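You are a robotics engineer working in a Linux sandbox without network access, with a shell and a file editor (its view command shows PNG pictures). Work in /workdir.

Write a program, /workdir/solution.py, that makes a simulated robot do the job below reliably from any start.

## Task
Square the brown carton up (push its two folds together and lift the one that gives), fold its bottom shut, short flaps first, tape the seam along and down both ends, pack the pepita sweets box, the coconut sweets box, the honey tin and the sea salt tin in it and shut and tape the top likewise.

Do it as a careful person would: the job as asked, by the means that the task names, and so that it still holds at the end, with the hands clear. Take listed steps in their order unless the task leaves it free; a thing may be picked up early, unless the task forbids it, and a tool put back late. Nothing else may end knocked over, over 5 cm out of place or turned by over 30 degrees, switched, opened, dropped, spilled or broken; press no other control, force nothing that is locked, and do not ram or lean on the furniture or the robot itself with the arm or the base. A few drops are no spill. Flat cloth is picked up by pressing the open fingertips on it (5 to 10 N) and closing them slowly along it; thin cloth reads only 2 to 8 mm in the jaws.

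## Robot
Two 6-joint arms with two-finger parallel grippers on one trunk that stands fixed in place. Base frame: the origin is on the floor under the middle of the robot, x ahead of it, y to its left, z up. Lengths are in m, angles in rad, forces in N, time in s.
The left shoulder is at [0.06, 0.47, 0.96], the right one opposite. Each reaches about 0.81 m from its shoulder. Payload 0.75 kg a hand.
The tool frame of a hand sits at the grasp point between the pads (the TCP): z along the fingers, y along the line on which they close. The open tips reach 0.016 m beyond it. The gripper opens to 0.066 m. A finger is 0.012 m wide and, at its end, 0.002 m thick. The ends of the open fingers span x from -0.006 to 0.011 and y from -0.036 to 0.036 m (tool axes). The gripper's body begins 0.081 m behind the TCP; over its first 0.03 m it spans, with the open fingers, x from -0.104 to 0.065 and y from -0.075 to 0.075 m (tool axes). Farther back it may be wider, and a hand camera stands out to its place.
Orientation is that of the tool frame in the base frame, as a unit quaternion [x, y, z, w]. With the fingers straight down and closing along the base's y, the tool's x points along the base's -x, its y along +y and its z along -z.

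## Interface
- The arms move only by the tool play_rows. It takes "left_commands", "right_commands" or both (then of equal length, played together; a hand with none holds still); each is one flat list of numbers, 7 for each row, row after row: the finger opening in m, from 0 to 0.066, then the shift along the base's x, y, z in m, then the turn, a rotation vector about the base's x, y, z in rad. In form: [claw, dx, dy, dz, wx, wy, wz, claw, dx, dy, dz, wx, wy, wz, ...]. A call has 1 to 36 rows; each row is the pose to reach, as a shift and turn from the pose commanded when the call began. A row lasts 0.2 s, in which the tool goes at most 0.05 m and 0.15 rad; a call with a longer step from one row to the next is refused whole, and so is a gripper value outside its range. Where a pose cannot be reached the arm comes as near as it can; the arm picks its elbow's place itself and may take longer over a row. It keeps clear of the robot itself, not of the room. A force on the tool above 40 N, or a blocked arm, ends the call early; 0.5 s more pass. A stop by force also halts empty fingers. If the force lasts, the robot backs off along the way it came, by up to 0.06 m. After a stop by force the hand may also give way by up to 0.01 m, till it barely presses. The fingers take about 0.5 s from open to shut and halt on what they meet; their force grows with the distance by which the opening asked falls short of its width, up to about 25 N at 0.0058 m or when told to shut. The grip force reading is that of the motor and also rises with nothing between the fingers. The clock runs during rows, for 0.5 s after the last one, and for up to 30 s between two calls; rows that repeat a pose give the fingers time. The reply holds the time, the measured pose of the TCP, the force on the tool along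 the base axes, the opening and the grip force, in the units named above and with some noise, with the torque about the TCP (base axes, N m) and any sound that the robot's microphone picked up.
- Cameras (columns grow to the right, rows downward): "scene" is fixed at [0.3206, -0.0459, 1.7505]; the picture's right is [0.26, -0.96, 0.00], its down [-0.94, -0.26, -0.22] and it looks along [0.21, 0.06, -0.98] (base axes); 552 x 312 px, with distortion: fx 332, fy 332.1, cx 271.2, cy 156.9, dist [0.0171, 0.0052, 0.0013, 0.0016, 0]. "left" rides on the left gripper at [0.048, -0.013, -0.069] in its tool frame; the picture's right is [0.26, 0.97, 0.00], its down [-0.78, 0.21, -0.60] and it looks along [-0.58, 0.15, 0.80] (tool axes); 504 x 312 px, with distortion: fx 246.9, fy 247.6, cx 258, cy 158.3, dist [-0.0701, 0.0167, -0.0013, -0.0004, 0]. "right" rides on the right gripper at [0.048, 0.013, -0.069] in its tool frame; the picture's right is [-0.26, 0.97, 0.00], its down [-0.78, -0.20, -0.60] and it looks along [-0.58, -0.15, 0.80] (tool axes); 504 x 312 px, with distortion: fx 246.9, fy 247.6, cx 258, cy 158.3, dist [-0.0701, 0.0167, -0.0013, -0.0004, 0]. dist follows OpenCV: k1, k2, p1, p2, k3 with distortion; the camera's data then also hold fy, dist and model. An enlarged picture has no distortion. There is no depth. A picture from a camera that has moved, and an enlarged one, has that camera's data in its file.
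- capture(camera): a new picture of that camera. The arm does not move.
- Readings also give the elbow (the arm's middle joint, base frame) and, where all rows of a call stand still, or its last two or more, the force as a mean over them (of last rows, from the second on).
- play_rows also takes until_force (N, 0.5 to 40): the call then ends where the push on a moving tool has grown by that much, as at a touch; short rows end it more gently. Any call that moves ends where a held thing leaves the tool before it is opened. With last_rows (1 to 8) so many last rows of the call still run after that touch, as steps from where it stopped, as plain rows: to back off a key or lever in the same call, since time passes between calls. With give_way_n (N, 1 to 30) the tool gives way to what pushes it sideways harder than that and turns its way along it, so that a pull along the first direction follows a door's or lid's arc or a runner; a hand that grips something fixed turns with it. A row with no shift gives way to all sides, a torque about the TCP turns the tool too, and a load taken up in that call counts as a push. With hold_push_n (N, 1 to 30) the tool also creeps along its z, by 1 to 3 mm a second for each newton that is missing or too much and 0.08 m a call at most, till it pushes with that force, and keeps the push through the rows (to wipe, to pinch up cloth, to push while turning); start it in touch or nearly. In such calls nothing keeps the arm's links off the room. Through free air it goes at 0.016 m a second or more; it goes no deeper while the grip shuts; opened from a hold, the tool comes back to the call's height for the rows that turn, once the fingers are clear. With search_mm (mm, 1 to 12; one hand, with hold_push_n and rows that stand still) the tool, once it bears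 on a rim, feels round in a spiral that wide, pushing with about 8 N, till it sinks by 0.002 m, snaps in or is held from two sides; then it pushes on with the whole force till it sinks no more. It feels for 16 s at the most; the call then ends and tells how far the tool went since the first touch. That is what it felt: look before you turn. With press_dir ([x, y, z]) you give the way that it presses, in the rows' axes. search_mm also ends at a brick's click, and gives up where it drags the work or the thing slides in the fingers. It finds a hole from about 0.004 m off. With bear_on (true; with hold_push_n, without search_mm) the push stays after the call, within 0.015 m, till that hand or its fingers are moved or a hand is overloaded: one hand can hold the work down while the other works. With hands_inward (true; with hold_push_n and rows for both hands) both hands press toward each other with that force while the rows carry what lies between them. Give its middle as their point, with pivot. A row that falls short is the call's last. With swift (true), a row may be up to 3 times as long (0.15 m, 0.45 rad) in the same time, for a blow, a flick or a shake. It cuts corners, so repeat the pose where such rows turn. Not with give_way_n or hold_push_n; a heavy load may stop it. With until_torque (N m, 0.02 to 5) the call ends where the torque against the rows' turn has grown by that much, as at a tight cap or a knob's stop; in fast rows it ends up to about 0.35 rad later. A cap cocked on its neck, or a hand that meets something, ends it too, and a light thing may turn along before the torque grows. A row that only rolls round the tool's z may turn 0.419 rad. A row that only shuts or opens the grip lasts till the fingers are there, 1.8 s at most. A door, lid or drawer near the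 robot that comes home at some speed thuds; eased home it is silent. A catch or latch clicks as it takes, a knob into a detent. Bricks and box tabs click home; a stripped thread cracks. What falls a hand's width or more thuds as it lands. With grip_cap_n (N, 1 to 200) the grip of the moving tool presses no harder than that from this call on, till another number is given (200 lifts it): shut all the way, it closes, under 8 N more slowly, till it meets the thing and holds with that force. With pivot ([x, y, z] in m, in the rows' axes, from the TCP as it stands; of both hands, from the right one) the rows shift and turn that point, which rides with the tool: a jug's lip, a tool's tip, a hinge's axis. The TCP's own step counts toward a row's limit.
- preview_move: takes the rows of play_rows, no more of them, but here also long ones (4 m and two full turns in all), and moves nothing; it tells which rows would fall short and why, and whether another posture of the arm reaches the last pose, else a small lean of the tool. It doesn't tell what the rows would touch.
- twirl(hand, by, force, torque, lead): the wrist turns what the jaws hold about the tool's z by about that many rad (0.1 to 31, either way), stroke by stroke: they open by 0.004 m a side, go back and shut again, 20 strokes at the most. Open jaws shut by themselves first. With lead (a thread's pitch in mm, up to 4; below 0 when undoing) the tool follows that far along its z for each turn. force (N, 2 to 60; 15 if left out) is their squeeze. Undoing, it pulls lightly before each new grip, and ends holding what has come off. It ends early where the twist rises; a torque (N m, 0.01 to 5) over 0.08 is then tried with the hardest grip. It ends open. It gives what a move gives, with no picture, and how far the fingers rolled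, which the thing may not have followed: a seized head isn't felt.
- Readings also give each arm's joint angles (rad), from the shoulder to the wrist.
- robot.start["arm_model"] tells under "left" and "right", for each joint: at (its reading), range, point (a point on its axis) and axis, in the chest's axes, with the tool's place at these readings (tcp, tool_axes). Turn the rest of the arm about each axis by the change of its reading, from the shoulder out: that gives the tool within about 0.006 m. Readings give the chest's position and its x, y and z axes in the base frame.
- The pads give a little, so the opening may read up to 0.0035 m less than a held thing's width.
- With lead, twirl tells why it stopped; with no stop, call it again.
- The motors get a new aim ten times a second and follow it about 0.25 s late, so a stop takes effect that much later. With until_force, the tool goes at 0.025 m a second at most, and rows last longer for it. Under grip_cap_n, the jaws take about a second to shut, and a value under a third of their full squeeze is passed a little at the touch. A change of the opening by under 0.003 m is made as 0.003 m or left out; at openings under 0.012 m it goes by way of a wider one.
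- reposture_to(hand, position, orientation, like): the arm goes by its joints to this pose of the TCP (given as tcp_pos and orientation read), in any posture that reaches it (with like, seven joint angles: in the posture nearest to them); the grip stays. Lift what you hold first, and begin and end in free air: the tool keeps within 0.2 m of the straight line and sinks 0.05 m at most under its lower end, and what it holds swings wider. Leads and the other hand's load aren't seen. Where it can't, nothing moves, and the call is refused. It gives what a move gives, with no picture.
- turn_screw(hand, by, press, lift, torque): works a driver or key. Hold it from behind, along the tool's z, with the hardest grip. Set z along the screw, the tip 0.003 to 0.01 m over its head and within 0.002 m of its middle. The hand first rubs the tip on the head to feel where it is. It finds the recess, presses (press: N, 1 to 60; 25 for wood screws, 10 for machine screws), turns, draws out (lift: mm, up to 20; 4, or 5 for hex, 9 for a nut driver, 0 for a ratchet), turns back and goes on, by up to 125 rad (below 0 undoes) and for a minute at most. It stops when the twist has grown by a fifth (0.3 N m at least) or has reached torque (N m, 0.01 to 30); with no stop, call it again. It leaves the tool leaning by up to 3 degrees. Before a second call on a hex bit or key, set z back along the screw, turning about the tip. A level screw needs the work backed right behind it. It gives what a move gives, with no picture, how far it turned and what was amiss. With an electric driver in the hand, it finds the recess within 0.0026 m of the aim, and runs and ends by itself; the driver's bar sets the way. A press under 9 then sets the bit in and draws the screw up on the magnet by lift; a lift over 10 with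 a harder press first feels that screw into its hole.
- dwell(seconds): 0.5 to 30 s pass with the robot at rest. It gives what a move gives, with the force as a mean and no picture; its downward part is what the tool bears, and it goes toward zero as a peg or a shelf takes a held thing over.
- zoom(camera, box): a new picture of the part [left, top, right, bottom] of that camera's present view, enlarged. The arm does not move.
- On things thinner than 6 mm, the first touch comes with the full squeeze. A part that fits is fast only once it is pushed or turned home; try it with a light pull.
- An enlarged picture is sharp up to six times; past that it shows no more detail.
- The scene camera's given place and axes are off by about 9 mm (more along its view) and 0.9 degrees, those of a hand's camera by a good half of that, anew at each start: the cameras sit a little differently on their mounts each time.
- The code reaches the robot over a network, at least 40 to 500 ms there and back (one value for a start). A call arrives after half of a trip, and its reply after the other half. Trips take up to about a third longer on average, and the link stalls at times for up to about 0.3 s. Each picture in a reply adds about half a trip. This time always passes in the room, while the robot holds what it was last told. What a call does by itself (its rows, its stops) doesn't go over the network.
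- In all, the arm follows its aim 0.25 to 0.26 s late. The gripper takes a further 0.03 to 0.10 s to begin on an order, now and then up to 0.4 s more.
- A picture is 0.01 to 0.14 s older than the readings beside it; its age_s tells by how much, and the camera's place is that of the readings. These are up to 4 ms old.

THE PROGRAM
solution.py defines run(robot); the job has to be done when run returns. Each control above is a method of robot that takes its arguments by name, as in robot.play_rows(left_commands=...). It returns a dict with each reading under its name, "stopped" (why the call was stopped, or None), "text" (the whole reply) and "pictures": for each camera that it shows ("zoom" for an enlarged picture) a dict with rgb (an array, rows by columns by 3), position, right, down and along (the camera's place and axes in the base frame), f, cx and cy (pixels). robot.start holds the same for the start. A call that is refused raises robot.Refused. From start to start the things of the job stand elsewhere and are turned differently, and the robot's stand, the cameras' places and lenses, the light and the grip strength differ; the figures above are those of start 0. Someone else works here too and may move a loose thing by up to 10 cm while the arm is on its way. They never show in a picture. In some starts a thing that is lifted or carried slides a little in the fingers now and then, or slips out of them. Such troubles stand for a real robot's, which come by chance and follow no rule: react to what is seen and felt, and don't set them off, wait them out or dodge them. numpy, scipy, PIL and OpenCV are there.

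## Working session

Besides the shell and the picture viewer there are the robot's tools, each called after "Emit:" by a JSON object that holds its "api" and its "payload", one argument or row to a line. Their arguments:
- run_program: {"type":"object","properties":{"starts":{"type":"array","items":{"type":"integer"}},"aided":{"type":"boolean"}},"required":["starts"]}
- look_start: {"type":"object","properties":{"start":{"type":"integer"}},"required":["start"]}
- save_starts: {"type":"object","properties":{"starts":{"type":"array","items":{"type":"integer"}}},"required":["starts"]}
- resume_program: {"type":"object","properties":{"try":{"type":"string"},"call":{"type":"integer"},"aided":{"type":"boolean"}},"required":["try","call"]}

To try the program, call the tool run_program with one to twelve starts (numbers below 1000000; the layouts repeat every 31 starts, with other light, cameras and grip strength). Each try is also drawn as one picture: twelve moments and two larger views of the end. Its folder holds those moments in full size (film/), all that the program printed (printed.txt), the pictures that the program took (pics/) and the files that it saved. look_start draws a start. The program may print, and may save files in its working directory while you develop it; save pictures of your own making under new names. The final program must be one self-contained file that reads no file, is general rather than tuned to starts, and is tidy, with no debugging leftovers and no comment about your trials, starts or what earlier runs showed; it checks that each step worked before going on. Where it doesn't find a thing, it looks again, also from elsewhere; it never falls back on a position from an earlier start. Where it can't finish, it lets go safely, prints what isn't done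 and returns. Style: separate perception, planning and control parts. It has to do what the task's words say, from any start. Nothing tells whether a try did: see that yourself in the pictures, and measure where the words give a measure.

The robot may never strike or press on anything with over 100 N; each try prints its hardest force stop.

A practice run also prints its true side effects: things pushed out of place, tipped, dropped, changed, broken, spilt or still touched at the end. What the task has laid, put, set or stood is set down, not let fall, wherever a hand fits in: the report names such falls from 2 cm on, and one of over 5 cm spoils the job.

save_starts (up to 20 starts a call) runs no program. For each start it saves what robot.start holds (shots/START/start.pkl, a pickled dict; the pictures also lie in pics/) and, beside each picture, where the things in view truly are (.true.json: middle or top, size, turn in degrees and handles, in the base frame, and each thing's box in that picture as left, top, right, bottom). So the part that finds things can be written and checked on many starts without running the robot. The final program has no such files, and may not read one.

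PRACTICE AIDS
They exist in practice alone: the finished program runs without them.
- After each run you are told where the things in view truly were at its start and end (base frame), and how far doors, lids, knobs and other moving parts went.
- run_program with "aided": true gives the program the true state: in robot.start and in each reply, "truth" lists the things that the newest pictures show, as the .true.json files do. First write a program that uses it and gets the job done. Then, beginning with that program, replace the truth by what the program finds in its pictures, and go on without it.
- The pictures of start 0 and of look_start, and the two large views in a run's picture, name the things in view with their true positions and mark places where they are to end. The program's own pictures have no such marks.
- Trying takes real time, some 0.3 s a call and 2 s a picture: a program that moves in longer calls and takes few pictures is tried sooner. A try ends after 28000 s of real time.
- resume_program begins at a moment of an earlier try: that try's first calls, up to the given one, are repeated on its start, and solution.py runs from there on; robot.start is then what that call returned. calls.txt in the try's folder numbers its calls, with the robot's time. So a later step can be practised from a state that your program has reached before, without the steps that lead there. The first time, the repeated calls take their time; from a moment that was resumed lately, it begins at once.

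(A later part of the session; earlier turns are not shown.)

```bash
cd /workdir; ls; wc -l part/*.py
```

```text
__pycache__
exp
part
pics
runs
shots
solution.py
src
start0
tools
  192 part/0_geometry.py
  222 part/1_perception.py
  269 part/2_shapes.py
  162 part/3_planning.py
  261 part/4_strokes.py
  149 part/4z_plans.py
  264 part/5_control.py
  130 part/6_lookout.py
  293 part/7_job.py
 1942 total
```

```bash
cd /workdir; cat part/7_job.py; cat exp/h4.py; cat tools/mk
```

```text
# ======================================================================================================
# The job
# ======================================================================================================

class Job:
    def __init__(self, robot):
        self.rig = Rig(robot)
        self.planner = Planner(self.rig.arms)
        self.lookout = Lookout(self.rig, self.planner)
        self.left, self.right = self.rig.arms.values()
        self.plans = self.carton = self.gun_home = None

    def approach(self, side, path, opening, touching=('carton',)):
        """Bring a hand to the start of a path, in a posture from which it can follow all of it."""
        ease, q = self.planner.rated(side, path, opening, touching)
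        if ease < -0.3:
            raise Setback(f'the {side} hand has no room or reach')
        self.rig.arms[side].opening = opening
        self.lookout.go(side, q)

    def grasp(self, side, name, path, opening, width, force=200, clear=0.06):
        """Close a hand on a thing of about this width at the start of the path along which it is to go."""
        self.approach(side, joined(backed(path[0], clear), path), opening, [name])
        self.rig.move(side, backed(path[0], 0.8 * clear))
        self.rig.settle(side)
        self.lookout.confirm(name, [side])
        self.rig.move(side, path[0], 0.06)
        self.rig.settle(side)
        self.rig.grip(side, 0, force)
        if abs(self.rig.arms[side].width + 0.002 - width) > 0.005:
            raise Setback(f'the {side} hand has missed the {name}')

    def let_go(self, side, opening, clear=0.06):
        self.rig.grip(side, opening)
        self.rig.move(side, backed(self.rig.arms[side].goal, clear))

    def squeeze(self, paths, force, speed=0.05):
        """Lead both hands along their paths while they push toward each other. Gives their distance."""
        toward = unit(place_of(joined(paths['right'])[-1] - joined(paths['left'])[-1]))
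        self.rig.follow(paths, speed, {'left': force * toward, 'right': -force * toward})
        return length(place_of(self.left.pose - self.right.pose))

    def look_around(self):
        self.lookout.survey()
        self.plans = Plans(self.planner, self.lookout.table_z, self.lookout.table_front)
        self.gun_home = self.lookout.poses['tape gun']

    def find_gun(self):
        return self.lookout.find('tape gun', TAPE_GUN, ['right'], range(-50, 51, 10), 0.17)

    def slide_gun(self, gun, spot):
        path = slid(gun, spot) @ ON_HANDLE
        self.grasp('right', 'tape gun', path, 0.05, 0.024)
        self.rig.move('right', path)
        self.let_go('right', 0.05)
        self.lookout.note('tape gun', TAPE_GUN, spot)

    def make_room(self):
        gun = self.find_gun()
        self.slide_gun(gun, self.plans.gun_aside(gun))

    def feel_table(self, poses):
        """How much higher than expected each hand, with its closed tips, finds the table under its pose."""
        level = self.lookout.table_z + 0.0012
        down = {side: raised(pose, level - 0.002 - pose[2, 3]) for side, pose in poses.items()}
        self.rig.follow(down, 0.05)
        self.rig.follow(down, pushes=dict.fromkeys(poses, -5 * Z))
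        return {side: self.rig.arms[side].pose[2, 3] - level for side in poses}

    def square_up(self, attempt=0):
        flat = self.lookout.find('carton', FLAT_CARTON, SIDES, range(-45, 46, 6), 0.2)
        drag = self.plans.dragging_flat(flat)
        if drag is not None:
            self.approach('right', hovering(drag), OPEN)
            self.rig.move('right', drag[0], 0.06)
            self.rig.move('right', drag[0], push=-6 * Z)
            self.rig.move('right', drag, 0.06, -6 * Z)
            self.rig.move('right', raised(drag[-1], 0.05))
            self.lookout.note('carton', FLAT_CARTON, drag[-1] @ inverse(drag[0]) @ flat)
            flat = self.lookout.find('carton', FLAT_CARTON, SIDES, range(-45, 46, 6), 0.2)
        bed, holds = self.plans.squaring(flat, self.plans.work_pose(ON_FLAPS))
        for side in SIDES:
            self.approach(side, squaring(side, holds[side], flat, bed), 0)
        self.lookout.confirm('carton', [])
        mark('folds')
        lifts = self.feel_table({side: flat @ in_fold(side, holds[side][0], gap=0.014) for side in SIDES})
        lifts['right'] += (0, -0.0015, 0.0015)[attempt % 3]

        def folds(wall, gap=0.0):
            return {side: raised(flat @ in_fold(side, holds[side][0], wall, gap=gap), lifts[side]) for side in SIDES}

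        for gap in (0.009, 0.005):
            self.rig.follow(folds(2, gap), 0.03)
            self.rig.settle(*SIDES, tolerance=0.0007)
        misses = dict.fromkeys(SIDES, 0.0)
        for _ in range(3):
            self.rig.follow({side: raised(path, -misses[side]) for side, path in folds(2, (0.005, -0.001)).items()}, 0.02)
            errors = {side: self.rig.arms[side].pose[2, 3] - pose[2, 3] for side, pose in folds(2).items()}
            print('seat', [round(float(e * 1e3), 1) for e in errors.values()], end=' ')
            if max(map(abs, errors.values())) < 0.0008:
                break
            misses = {side: misses[side] + 0.8 * errors[side] for side in SIDES}
        span = self.squeeze({side: raised(path, -misses[side]) for side, path in folds([2, 2, 2, 2.5]).items()}, 12)
        self.squeeze(folds(15), 12, 0.025)
        gain = span - self.squeeze(folds(30), 8)
        state('30 %.4f %.4f' % (span, gain))
        if not 0.004 < gain < 0.022:
            self.squeeze(folds([15, 3]), 8)
            self.squeeze(folds(2, 0.01), 0)
            raise Setback('the fold has not given')
        self.squeeze(folds([40, 50]), 4)
        self.squeeze(folds([60, 70, LIFTED]), 4)
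        paths = {side: overbending(side, holds[side], flat, bed) for side in SIDES}
        for i, force in enumerate((4, 4, 4, 2, 1, 0, 0)):
            self.squeeze({side: raised(paths[side][i], lifts[side]) for side in SIDES}, force, 0.07)
            if i == 2:
                self.rig.wait(12)
        self.rig.follow({side: backed(arm.goal, 0.04) for side, arm in self.rig.arms.items()})
        self.lookout.note('carton', Carton(bed @ LYING).shape, bed @ LYING)
        self.carton = self.lookout.find_carton(Carton(bed @ LYING))

    def stand_up(self):
        standing = self.plans.work_pose(ON_FLAPS)
        path = self.plans.stand_up(self.carton, standing)
        self.grasp('right', 'carton', path, 0.04, CARD, clear=0.045)
        self.rig.move('right', path, 0.08)
        state('up')
        self.let_go('right', 0.03, 0.045)
        self.lookout.note('carton', Carton(standing).shape, standing)
        self.carton = self.lookout.find_carton(Carton(standing))

    def begin(self, name):
        """Bring the hand that does a stroke over its start. Gives the rest of its path."""
        side, opening = STROKES[name][:2]
        path = self.carton.pose @ self.plans.stroke(name, self.carton.pose)
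        self.approach(side, path, opening)
        self.rig.settle(side)
        return path[1:]

    def bear_down(self, side, path, pushes):
        """Lead a hand that pushes on a flap through its poses, harder where it lags behind."""
        for pose, push in zip(path, pushes):
            for effort in (1, 1.35):
                self.rig.move(side, pose, 0.05, effort * (push if np.ndim(push) else -push * Z))
                lag = self.rig.arms[side].pose[2, 3] - pose[2, 3]
                if lag < 0.007:
                    break
            if lag > 0.016:
                raise Setback('a flap has jammed')

    def fold_long(self, flap, path):
        self.bear_down(SIDES[flap == RIGHT], path, LONG_PUSHES @ (self.carton.pose @ HINGES[flap])[:3, :3].T)
        self.note_flaps({flap: 90})

    def note_flaps(self, angles):
        self.carton = self.carton._replace(upper=tuple(angles.get(*item) for item in enumerate(self.carton.upper)))
        self.lookout.note('carton', self.carton.shape, self.carton.pose)

    def fold_short(self, flap, name):
        side, path = STROKES[name].side, self.begin(name)
        self.lookout.confirm('carton', [])
        self.bear_down(side, path, SHORT_PUSHES)
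        self.rig.move(side, easing_off(path))
        self.note_flaps({flap: 48})
        self.carton = self.lookout.find_carton(self.carton, radius=0.05)
        compare('creased'); mark('creased')
        if self.carton.upper[flap] < 30:
            raise Setback(f'could not {name}')

    def nip_near_flap(self, deeper):
        """Bend the near flap so far into the carton that it springs back no farther than to shut."""
        path = raised(self.begin('nip the near flap'), -deeper)
        self.lookout.confirm('carton', ['right'])
        self.rig.move('right', path[:3], 0.06)
        self.bear_down('right', path[3:5], (4, 4))
        self.rig.settle('right', tolerance=0.002)
        self.rig.move('right', path[4], push=-2 * Z)
        self.rig.grip('right', 0.017)
        self.rig.wait(6)
        state('nipped %.4f' % self.right.width)
        self.rig.grip('right', ASTRIDE)
        self.rig.move('right', raised(path[4], 0.1))
        self.note_flaps({NEAR: 90})
        self.carton = self.lookout.find_carton(self.carton, radius=0.05)
        compare('nipped'); mark('nipped')

    def shut_flaps(self):
        for flap, name in ((FAR, 'fold the far flap'), (NEAR, 'fold the near flap')):
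            if self.carton.upper[flap] < 30:
                self.fold_short(flap, name)
        for deeper in (0, 0.004, 0.008, 0.012):
            if self.carton.upper[NEAR] < 85:
                self.nip_near_flap(deeper)
        if self.carton.upper[NEAR] < 84:
            raise Setback('the near flap does not stay down')
        back, far = self.begin('back the carton'), self.begin('hold the far flap')
        self.lookout.confirm('carton', ['right'])
        self.rig.move('left', back, 0.05)
        self.bear_down('right', far, (0, 0, 1, 3, 4.5))
        self.rig.settle('right', tolerance=0.002)
        self.rig.move('left', backed(back[-1], 0.03))
        self.note_flaps({FAR: 95})
        left = self.begin('fold the left flap')
        self.fold_long(LEFT, left)
        self.rig.move('left', left[len(LONG_FOLD):-4], 0.07)
        self.bear_down('left', left[-4:], (0, 2, 4, 7))
        state('locked')
        self.rig.move('right', backed(far[-1], 0.11))
        self.note_flaps({FAR: 90})
        mark('left down')
        self.fold_long(RIGHT, self.begin('fold the right flap'))
        self.rig.follow({'left': raised(left[-1], 0.025), 'right': self.right.goal}, 0.04, {'right': -13 * Z})
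        mark('retake')
        self.bear_down('left', self.begin('hold the flaps'), [4])
        self.rig.follow({'left': self.left.goal, 'right': self.right.goal}, pushes={'left': -14 * Z})
        self.rig.move('right', raised(self.right.goal, 0.06))
        state('held')

    def tape_seam(self, last=False):
        self.carton = self.lookout.find_carton(self.carton, ['right'], 0.03)
        compare('before tape')
        pose, gun = self.carton.pose, self.find_gun()
        spot = self.plans.hoisting_spot(gun, pose)
        sliding, rising = slid(gun, spot) @ ON_HANDLE, hoisting(spot) @ ON_HANDLE
        there, back = carrying_gun(spot, pose)
        self.grasp('right', 'tape gun', joined(sliding, rising, there, pose @ taping(), back), 0.05, 0.024)
        self.lookout.forget('tape gun')
        self.rig.move('right', sliding)
        self.bear_gun(0.4, rising[:11])
        self.bear_gun(1, joined(rising[11:], there))
        state('hoisted %.4f' % self.right.width); mark('hoisted')
        self.lay_tape()
        self.rig.move('left', raised(self.left.goal, 0.06))
        self.bear_gun(1, joined(back, rising[:10:-1]))
        self.bear_gun(0.4, rising[10:0:-1])
        self.bear_gun(0, rising[0])
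        end = self.gun_home if last else gun
        self.rig.move('right', slid(spot, end) @ ON_HANDLE)
        self.let_go('right', 0.05)
        self.lookout.note('tape gun', TAPE_GUN, end)
        self.carton = self.lookout.find_carton(self.carton)

    def lay_tape(self):
        taper = Taper(self.rig, self.carton.pose)
        taper.feel_top()
        taper.fly(TAPE_STROKE['to the far wall'])
        taper.roll(TAPE_STROKE['up'], -X, 5.2)
        taper.fly(TAPE_STROKE['to the top'])
        taper.roll(TAPE_STROKE['over'], -Z, 8.5)
        self.rig.move('left', raised(self.left.goal, 0.04))
        self.rig.move('left', self.begin('hold the carton'), 0.05)
        taper.roll(TAPE_STROKE['along'], -Z, 8.5)
        taper.fly(TAPE_STROKE['to the near wall'])
        taper.roll(TAPE_STROKE['down'], X, 5.2)
        taper.cut()

    def bear_gun(self, share, path):
        """Move the right hand while it bears this share of the tape gun's weight."""
        self.right.load, self.right.carried = [(6, share * GUN_MASS, GUN_BALANCE)], CARRIED_GUN if share else ()
        self.right.contact = place_of(inverse(ON_HANDLE) @ ROLLER) * bool(share)
        self.rig.move('right', path, 0.08)

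    def turn_over(self):
        end, paths = self.plans.turning(self.carton.pose)
        for side, opening in zip(SIDES, (0, OPEN)):
            self.approach(side, joined(*paths[side]), opening)
        self.rig.follow({side: paths[side][0][1] for side in SIDES})
        self.rig.settle(*SIDES)
        self.lookout.confirm('carton', [])
        self.rig.follow({side: paths[side][0][2] for side in SIDES}, 0.04)
        self.squeeze({side: paths[side][0][[2, 2]] for side in SIDES}, 7)
        state('squeezed')
        self.squeeze({side: paths[side][1][:8] for side in SIDES}, 7, 0.07)
        state('turned')
        self.squeeze({side: paths[side][1][8] for side in SIDES}, 7, 0.04)
        self.rig.follow({side: paths[side][1][9] for side in SIDES}, 0.05)
        self.rig.follow({side: paths[side][1][10] for side in SIDES})
        self.carton = Carton(end, lower=(90,) * 4)
        self.note_flaps({})
        self.carton = self.lookout.find_carton(self.carton)

    def run(self):
        for step in (self.look_around, self.make_room, self.square_up, self.stand_up, self.shut_flaps, self.tape_seam,
                     self.turn_over):
            step()
            mark(step.__name__)
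            compare(step.__name__)


def run(robot):
    Job(robot).run()



def main(job):
    for step in (job.tape_seam, job.turn_over):
        step(); mark(step.__name__); compare(step.__name__)
#!/usr/bin/env python3
"""mk final | mk [exp.py] [run[/start]:call]  -> solution.py"""
import sys, base64, py_compile
exec(open('/workdir/tools/lib.py').read()); os.chdir('/workdir')
src = ''.join(open(f).read() for f in sorted(glob.glob('part/*.py')))
if 'final' not in sys.argv:
    res = []
    for a in sys.argv[1:]:
        if ':' in a:
            r, n = a.split(':'); r = tuple(map(int, r.split('/')))
            log, marks = load(*r); res.append((int(n), base64.b64encode(marks[int(n)]), max(e.get('t', 0) for e in log if e['n'] <= int(n))))
    src += 'RESUME = %r\nJOB_LINE, DEV_LINE = %d, %d\n' % (res, src[:src.index('class Job')].count('\n'), src.count('\n'))
    src += ''.join(open(f).read() for f in ['tools/dev.py'] + [a for a in sys.argv[1:] if a.endswith('.py')])
open('solution.py', 'w').write(src); py_compile.compile('solution.py', doraise=True)
```

```bash
cd /workdir; cat part/5_control.py part/6_lookout.py
```

```text
# ======================================================================================================
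# Control
# ======================================================================================================

class Slip(Setback):
    """What a hand held has left it."""


class Arm:
    """One arm's readings and what it was last told. Its orders allow for the joints' give and friction."""

    contact = (0, 0, 0)      # the point that pushes, in the hand's frame

    def __init__(self, side, readings):
        self.side = side
        self.nominal = self.kinematics = Kinematics(side)
        self.read(readings)
        self.opening = min(self.width, OPEN)
        self.carried, self.load = [], []
        self.lose_track()

    def read(self, readings):
        self.q = np.delete(vec(*readings[f'{self.side}_joint angles']), 2)
        self.force = vec(*readings[f'{self.side}_wrist_force'])
        self.torque = vec(*readings[f'{self.side}_ft_torque'])
        self.width = readings[f'{self.side}_grip_width']

    def lose_track(self):
        """Take the measured pose for the commanded one, which is not known at the start or after a stop."""
        self.goal_q, self.order = self.q, self.tool_pose(self.q)
        self.push, self.strain, self.trim, self.heading = np.zeros(3), np.zeros(6), np.zeros(6), np.zeros(6)
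        self.on_track = False

    @property
    def pose(self):
        return self.kinematics.hand(self.q)

    @property
    def goal(self):
        return self.kinematics.hand(self.goal_q)

    def balls(self):
        return self.kinematics.balls(self.q, self.width, self.carried)

    def tool_pose(self, q):
        return self.nominal.hand(q) @ inverse(FINGERTIPS)

    def postures_along(self, path):
        both = self.kinematics.postures(path)
        q = both[np.abs(both[:, 0] - self.goal_q).sum(1).argmin()]
        if not ((q[1:] > JOINT_LOW) & (q[1:] < JOINT_HIGH) & (np.abs(np.diff(q, axis=0)) < 1)).all():
            raise Setback(f'the {self.side} hand cannot reach')
        return q[1:]

    def orders(self, postures, pushes):
        """The tool poses to command so that the arm goes through the postures, pushing with these forces."""
        links = self.kinematics.links(postures)
        weight = sum(self.kinematics.torques(links, link, point, -9.81 * mass * Z)
                     for link, mass, point in [*LINK_MASSES, *self.load])
        strains = self.kinematics.torques(links, 6, self.contact, pushes) * JOINT_GIVE
        told = []
        for q, sag, strain in zip(postures, weight * JOINT_GIVE, strains):
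            self.heading = np.clip(self.heading + (q + strain - self.goal_q - self.strain) / 0.003, -1, 1)
            self.trim = self.trim * math.exp(-np.abs(q - self.goal_q).max() / 0.3)
            self.goal_q, self.strain = q, strain
            told.append(q + strain - sag + self.heading * JOINT_DRAG + self.trim)
        self.push = pushes[-1]
        return self.tool_pose(np.array(told))


class Rig:
    """Moves the arms and takes the pictures."""

    def __init__(self, robot):
        self.robot = robot
        self.arms = {side: Arm(side, robot.start) for side in SIDES}
        self.calibration = Calibration()
        self.sounds = ''

    def adopt(self, calibration):
        self.calibration = calibration
        for side, arm in self.arms.items():
            arm.kinematics = calibration.arm(side)

    def call(self, control, sides, **arguments):
        try:
            reply = getattr(self.robot, control)(**arguments)
        except self.robot.Refused as refusal:
            trouble = f'refused: {refusal}'
        else:
            for arm in self.arms.values():
                arm.read(reply)
            self.sounds += str(reply.get('heard', ''))
            trouble = reply['stopped'] or next((key for key in reply if 'out of reach' in key), None)
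        if trouble:
            for side in sides:
                self.arms[side].lose_track()
            raise (Slip if 'left the tool' in trouble else Setback)(trouble)

    def play(self, orders, **options):
        """Command these tool poses, in rows no longer than the robot takes."""
        paths = filled_in([np.concatenate([[self.arms[side].order], poses]) for side, poses in orders.items()],
                          0.049, 8.4)
        for first in range(1, len(paths[0]), 36):
            commands = {}
            for side, path in zip(orders, paths):
                arm, poses = self.arms[side], path[first:first + 36]
                rows = np.c_[np.full(len(poses), arm.opening), place_of(poses - arm.order),
                             turn_of(poses @ inverse(arm.order))]
                commands[f'{side}_commands'], arm.order = rows.ravel().tolist(), poses[-1]
            self.call('play_rows', orders, **commands, **options)

    def follow(self, paths, speed=0.1, pushes=None, openings=None, **options):
        """Lead one hand, or both in step, through poses. A push builds up along the way and stays till the next move."""
        ways = [np.concatenate([[self.arms[side].goal], np.reshape(path, (-1, 4, 4))]) for side, path in paths.items()]
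        postures = {side: self.arms[side].postures_along(path)
                    for side, path in zip(paths, filled_in(ways, 0.2 * speed, min(7.0, 2 + 50 * speed)))}
        orders = {}
        for side, q in postures.items():
            arm = self.arms[side]
            arm.opening = (openings or {}).get(side, arm.opening)
            orders[side] = arm.orders(q, np.linspace(arm.push, (pushes or {}).get(side, 0 * Z), len(q) + 1)[1:])
        self.play(orders, **options)

    def move(self, side, path, speed=0.1, push=0 * Z):
        self.follow({side: path}, speed, {side: push})

    def grip(self, side, opening, force=200):
        """Open or close a hand where it stands. The robot takes what gives way in the jaws for lost, so go on then."""
        goal, push = self.arms[side].goal, self.arms[side].push
        for _ in range(3):
            with contextlib.suppress(Slip):
                self.follow({side: [goal] * 3}, pushes={side: push}, openings={side: opening}, grip_cap_n=force)
                return

    def settle(self, *sides, tolerance=0.0012):
        """Trim the orders till the hands stand at their goals or meet firm resistance."""
        for _ in range(3):
            arms = [arm for arm in map(self.arms.get, sides)
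                    if length(place_of(arm.goal - arm.pose)) > tolerance and length(arm.force) < 10]
            for arm in arms:
                arm.trim = arm.trim + 0.8 * np.clip(arm.goal_q - arm.q, -0.03, 0.03)
                arm.heading = np.clip(arm.heading + (arm.goal_q - arm.q) / 0.004, -1, 1)
            if arms:
                self.follow({arm.side: arm.goal for arm in arms}, pushes={arm.side: arm.push for arm in arms})

    def swing(self, side, q):
        """Go to a posture by the joints, which also makes the commanded pose known."""
        arm = self.arms[side]
        arm.order, arm.on_track = arm.orders(q[None], np.zeros((1, 3)))[0], True
        self.call('reposture_to', [side], hand=side, position=place_of(arm.order).tolist(),
                  orientation=Rotation.from_matrix(arm.order[:3, :3]).as_quat().tolist(),
                  like=np.insert(q, 2, 0).tolist())

    def travel(self, side, route):
        """Go along a route of postures: in rows where the wrist is bent, by the joints where it is straight."""
        arm, way = self.arms[side], []
        for start, end in zip(route, route[1:]):
            hands = arm.kinematics.hand(np.linspace(start, end, 11))
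            rows = max(length(np.diff(place_of(hands), axis=0)).max() / 0.0045, np.abs(end - start).max() / 0.25,
                       length(turn_of(hands[1:] @ inverse(hands[:-1]))).max() / 0.0135)
            way.extend(np.linspace(start, end, 2 + int(rows * (1.5 if arm.carried else 1)))[1:])
        bends = np.abs(np.r_[route[0][4], np.array(way)[:, 4]])
        straight = np.minimum(bends[1:], bends[:-1]) < STRAIGHT_WRIST - 0.01
        for by_joints, stretch in itertools.groupby(zip(straight, way), lambda pair: pair[0]):
            q = np.array([posture for _, posture in stretch])
            if by_joints:
                self.swing(side, q[-1])
            else:
                self.play({side: arm.orders(q, np.zeros((len(q), 3)))})
        if not arm.on_track:
            self.swing(side, route[-1])

    def wait(self, seconds):
        self.call('dwell', [], seconds=seconds)

    def view(self, camera, box=None):
        """A new picture, enlarged from the box if one is given."""
        if box is None:
            picture = self.robot.capture(camera=camera)['pictures'][camera]
        else:
            picture = self.robot.zoom(camera=camera, box=[int(round(edge)) for edge in box])['pictures']['zoom']
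        view = View(picture, camera, self.arms[camera].q if camera in SIDES else None)
        view.pose = self.calibration.camera_poses([view])[0]
        view.balls = tuple(map(np.concatenate, zip(*(arm.kinematics.balls(arm.q, arm.width)
                                                     for arm in self.arms.values()))))
        return view


class Taper:
    """Leads the tape gun in the right hand over the carton, which the left hand holds down."""

    def __init__(self, rig, carton_pose):
        self.rig, self.frame, self.axes = rig, carton_pose, carton_pose[:3, :3]
        self.left, self.right = rig.arms.values()
        self.hold, self.twist, self.drift = ON_HANDLE, 0.0, np.zeros(3)
        self.unbroken = True

    def move(self, place, push=0 * Z):
        """Bring the roller to a place. Gives how far from it the hand has ended, which the next move makes up for."""
        goal = roller_at(*place) @ self.hold @ about_z(self.twist)
        self.rig.follow({'left': self.left.goal, 'right': self.frame @ at(self.drift) @ goal}, 0.05,
                        {'left': self.axes @ vec(-0.4 * push[0], 0, -19), 'right': self.axes @ push})
        miss = place_of(inverse(self.frame) @ self.right.pose - goal)
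        self.drift = np.clip(self.drift - 0.7 * miss, -0.01, 0.01) * (push == 0)
        return miss

    def fly(self, places):
        self.twist = 0.0
        for place in places:
            self.move(place)

    def feel_top(self):
        """Touch the carton beside the seam, where no tape is drawn, to learn where the fingers have the handle."""
        above, on = ((0.04, z, 78, -0.047) for z in (0.03, ROLLER_RADIUS))
        self.fly([above])
        high = self.move(on, -3 * Z)[2]
        print('felt %.1f' % (high * 1e3), self.right.width, end=' ')
        self.hold = shift(-high) @ self.hold
        self.fly([above])

    def bearing(self, way):
        """The roller's push along a way, as the wrist's torque tells it, and that push's lever."""
        into_hand = self.right.pose[:3, :3].T
        torque = (into_hand @ self.right.torque - np.cross(GUN_BALANCE, into_hand @ (-9.81 * GUN_MASS * Z)))[2]
        lever = np.cross(self.right.contact, into_hand @ self.axes @ -way)[2]
        return torque / lever, lever

    def press(self, place, way, force):
        """Roll to a place. The handle gives in the fingers, so the wrist twists on till the roller bears there."""
        for gain in (4, 7, 10, 10, 10, 0):
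            miss = self.move(place, force * way)
            borne, lever = self.bearing(way)
            print('%.1f' % borne, end=',')
            if borne > force - 0.3 or 'snap' in self.rig.sounds:
                break
            self.twist = np.clip(self.twist - np.clip(gain * lever * (force + 0.4 - borne), -4, 4), -20, 20)
        print('tw%.0f' % self.twist, (miss * 1e3).round().astype(int), round(self.right.width * 1e4), self.rig.sounds, end='; ')
        return miss

    def roll(self, places, way, force):
        """Lay tape through the places. It rips as it unrolls, so a silent stretch is rolled again, harder."""
        self.rig.sounds = ''
        self.press(places[0], way, force)
        for start, end in zip(places, places[1:]):
            heard = self.rig.sounds
            self.press(end, way, force)
            if self.rig.sounds == heard:
                force += 0.6
                self.press(start, way, force)
                self.press(end, way, force)
        print(DEV['truth']['brown carton']['centre'])
        self.unbroken = self.unbroken and 'rip' in self.rig.sounds and 'snap' not in self.rig.sounds

    def cut(self):
        """Tilt the blade onto the tape. Tells whether it was heard to part."""
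        for place in TAPE_STROKE['cut']:
            if 'snap' not in self.rig.sounds:
                self.press(place, X, 5)
        self.fly(TAPE_STROKE['off'])
        print('off', self.rig.sounds)
        return 'snap' in self.rig.sounds


class Lookout:
    """Takes pictures with the fixed camera and with the free hands, and keeps track of where things are."""

    def __init__(self, rig, planner):
        self.rig, self.planner = rig, planner
        self.overview = View(rig.robot.start['pictures']['scene'], 'scene')
        self.table_z = self.table_front = None
        self.poses, self.shapes = {}, {}

    def go(self, side, q):
        self.rig.travel(side, self.planner.route(side, q))

    def note(self, name, shape, pose):
        self.poses[name], self.shapes[name] = pose, placed(shape, pose)
        self.planner.put_shape(name, self.shapes[name])

    def forget(self, name):
        self.shapes.pop(name, None)
        self.planner.forget(name)

    def hand_view(self, side, q):
        self.go(side, q)
        self.rig.follow({side: self.rig.arms[side].goal}, openings={side: OPEN})
        return self.rig.view(side)

    def scene_view(self, target, radius):
        pixels = self.overview.pixels(target + radius * np.vstack([np.eye(3), -np.eye(3)]) @ self.overview.pose[:3, :3].T)
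        half = self.overview.size / 2 * np.clip((np.ptp(pixels, axis=0) / self.overview.size).max(), 1 / 6, 1)
        middle = np.clip(pixels.mean(0), half, self.overview.size - half)
        return self.rig.view('scene', np.r_[middle - half, middle + half])

    def views_of(self, target, radius, hands, elsewhere=False, steepness=0.5):
        """Pictures of a place from these hands, which keep out of the fixed camera's way, and from that."""
        views = []
        for side in hands:
            arm = self.rig.arms[side]
            q, eyes = self.planner.viewpoints(side, target, 0.16 + radius, 0.34 + radius)
            if len(q):
                centres, radii = arm.kinematics.balls(q, OPEN)
                aside = (length(np.cross(centres - target, unit(self.overview.eye - target))) - radii).min(1)
                way = np.abs(q - arm.q).max(1)
                cost = (np.abs(way - 1.2 * elsewhere) + 30 * np.maximum(radius - aside, 0)
                        + 20 * np.maximum(steepness - unit(eyes - target)[:, 2], 0))
                views.append(self.hand_view(side, q[cost.argmin()]))
        return views + [self.scene_view(target, radius)]

    def screened(self, views, *looked_for):
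        for view in views:
            view.screens = [part for name, shape in self.shapes.items() if name not in looked_for for part in shape]
            view.screens.append(PLATFORM)
        return views

    def survey(self):
        """Calibrate the arms and cameras, then find the table and all that is on it."""
        self.planner.put('table', [(0.18, -1, 0), (1.4, 1, 0.85)])
        self.planner.put('leaflet', [(0.58, -1, 0), (1.4, 1, 1.04)])
        for side in SIDES:
            self.go(side, RESTING)
        size = self.overview.size
        views = [self.rig.view('scene', np.r_[size * corner, size * corner + size / 2])
                 for corner in itertools.product((0, 0.5), repeat=2)]
        views.append(self.scene_view(vec(0.75, -0.2, 0.85), 0.2))
        for stops in (6, 4, 4):
            for side, target in zip(SIDES, (vec(0.55, 0.05, 0.75), vec(0.55, -0.35, 0.75))):
                tour = self.planner.tour(side, [target, vec(0.68, -0.2, 0.8)], stops)
                views += [self.hand_view(side, q) for q in tour]
                self.go(side, RESTING)
            calibration, marks, doubt = calibrated(views)
            if doubt < 0.002:
                break
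        else:
            raise Setback('the pictures do not fit together')
        self.rig.adopt(calibration)
        for view, pose in zip(views, calibration.camera_poses(views)):
            view.balls = moved(pose @ inverse(view.pose), view.balls[0]), view.balls[1]
            view.pose = pose
        self.take_stock(self.screened(views), marks)

    def take_stock(self, views, marks):
        front, right, left = table_extent(views, NOMINAL_TABLE_Z)
        middle = vec(front + 0.2, (left + right) / 2, NOMINAL_TABLE_Z)
        pose, _ = located(FLAT_CARTON, views, middle + 0.17 * Y, 0.18, range(-45, 46, 6), 0.015, 0.01)
        self.note('carton', FLAT_CARTON, pose)
        self.table_z = middle[2] = pose[2, 3]
        self.table_front, right, left = table_extent(views, self.table_z)
        self.planner.put('table', [(self.table_front, right, 0), (1.4, left, self.table_z)])
        self.planner.put('leaflet', *leaflet_extent(marks, middle))
        pose, _ = located(TAPE_GUN, views, middle + [0, -0.3, GUN_HALF_THICK], 0.25, range(-50, 51, 10), 0.012)
        self.note('tape gun', TAPE_GUN, pose)
        for name, solid in GOODS.items():
            pose, _ = located([(solid, np.eye(4))], views, middle + [0, 0.33, BOARD_HEIGHT], 0.27, yaws_of(name))
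            self.note(name, [(solid, np.eye(4))], pose)
        among = np.mean([place_of(self.poses[name]) for name in GOODS], 0) - BOARD_HEIGHT * Z
        self.note('board', BOARD, located(BOARD, self.screened(views), among, 0.05, range(0, 180, 6))[0])

    def find(self, name, shape, hands, yaws, radius, height_doubt=1e-4):
        """Look for an upright thing around its last known place, and again from elsewhere if need be."""
        last, views = self.poses[name], []
        middle = np.mean([moved(pose, solid.corners).mean(0) for solid, pose in placed(shape, last)], 0)
        for look in range(3):
            views = self.screened(views[:-1] + self.views_of(middle, radius + 0.04 * look, hands, look > 0), name)
            pose, match = located(shape, views, place_of(last), 0.12 + 0.08 * look, yaws, height_doubt=height_doubt)
            if match > 0.45:
                self.note(name, shape, pose)
                return pose
        raise Setback(f'the {name} is not to be seen')

    def confirm(self, name, hands):
        """Make sure, from where the hands are, that a thing has not been moved since it was found."""
        corners = np.vstack([moved(pose, solid.corners) for solid, pose in self.shapes[name]])
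        views = [self.rig.view(side) for side in hands]
        views.append(self.scene_view(corners.mean(0), 0.03 + np.ptp(corners, axis=0).max() / 2))
        offset, _, support = fitted(lambda values: placed(self.shapes[name], shift(*values)), (0, 0), (0.015, 0.015),
                                    self.screened(views, name))
        if length(offset) > 0.007 or support[:, 0].sum() < 0.25 * (support[:, 1].sum() - 10):
            print('confirm', name, offset * 1e3, support.sum(0))
            raise Setback(f'the {name} has been moved')

    def find_carton(self, expected, hands=SIDES, radius=0.12):
        """Look for the opened carton, which is expected to be as given but may stand elsewhere."""
        views = []
        for look in range(3):
            views = views[:-1] + self.views_of(place_of(expected.pose), 0.17 + 0.03 * look, hands, look > 0)
            carton, match = measured_carton(expected, self.screened(views, 'carton'), radius, self.table_front)
            if match > 0.3:
                self.note('carton', carton.shape, carton.pose)
                return carton
        raise Setback('the carton is not as it should be')
```

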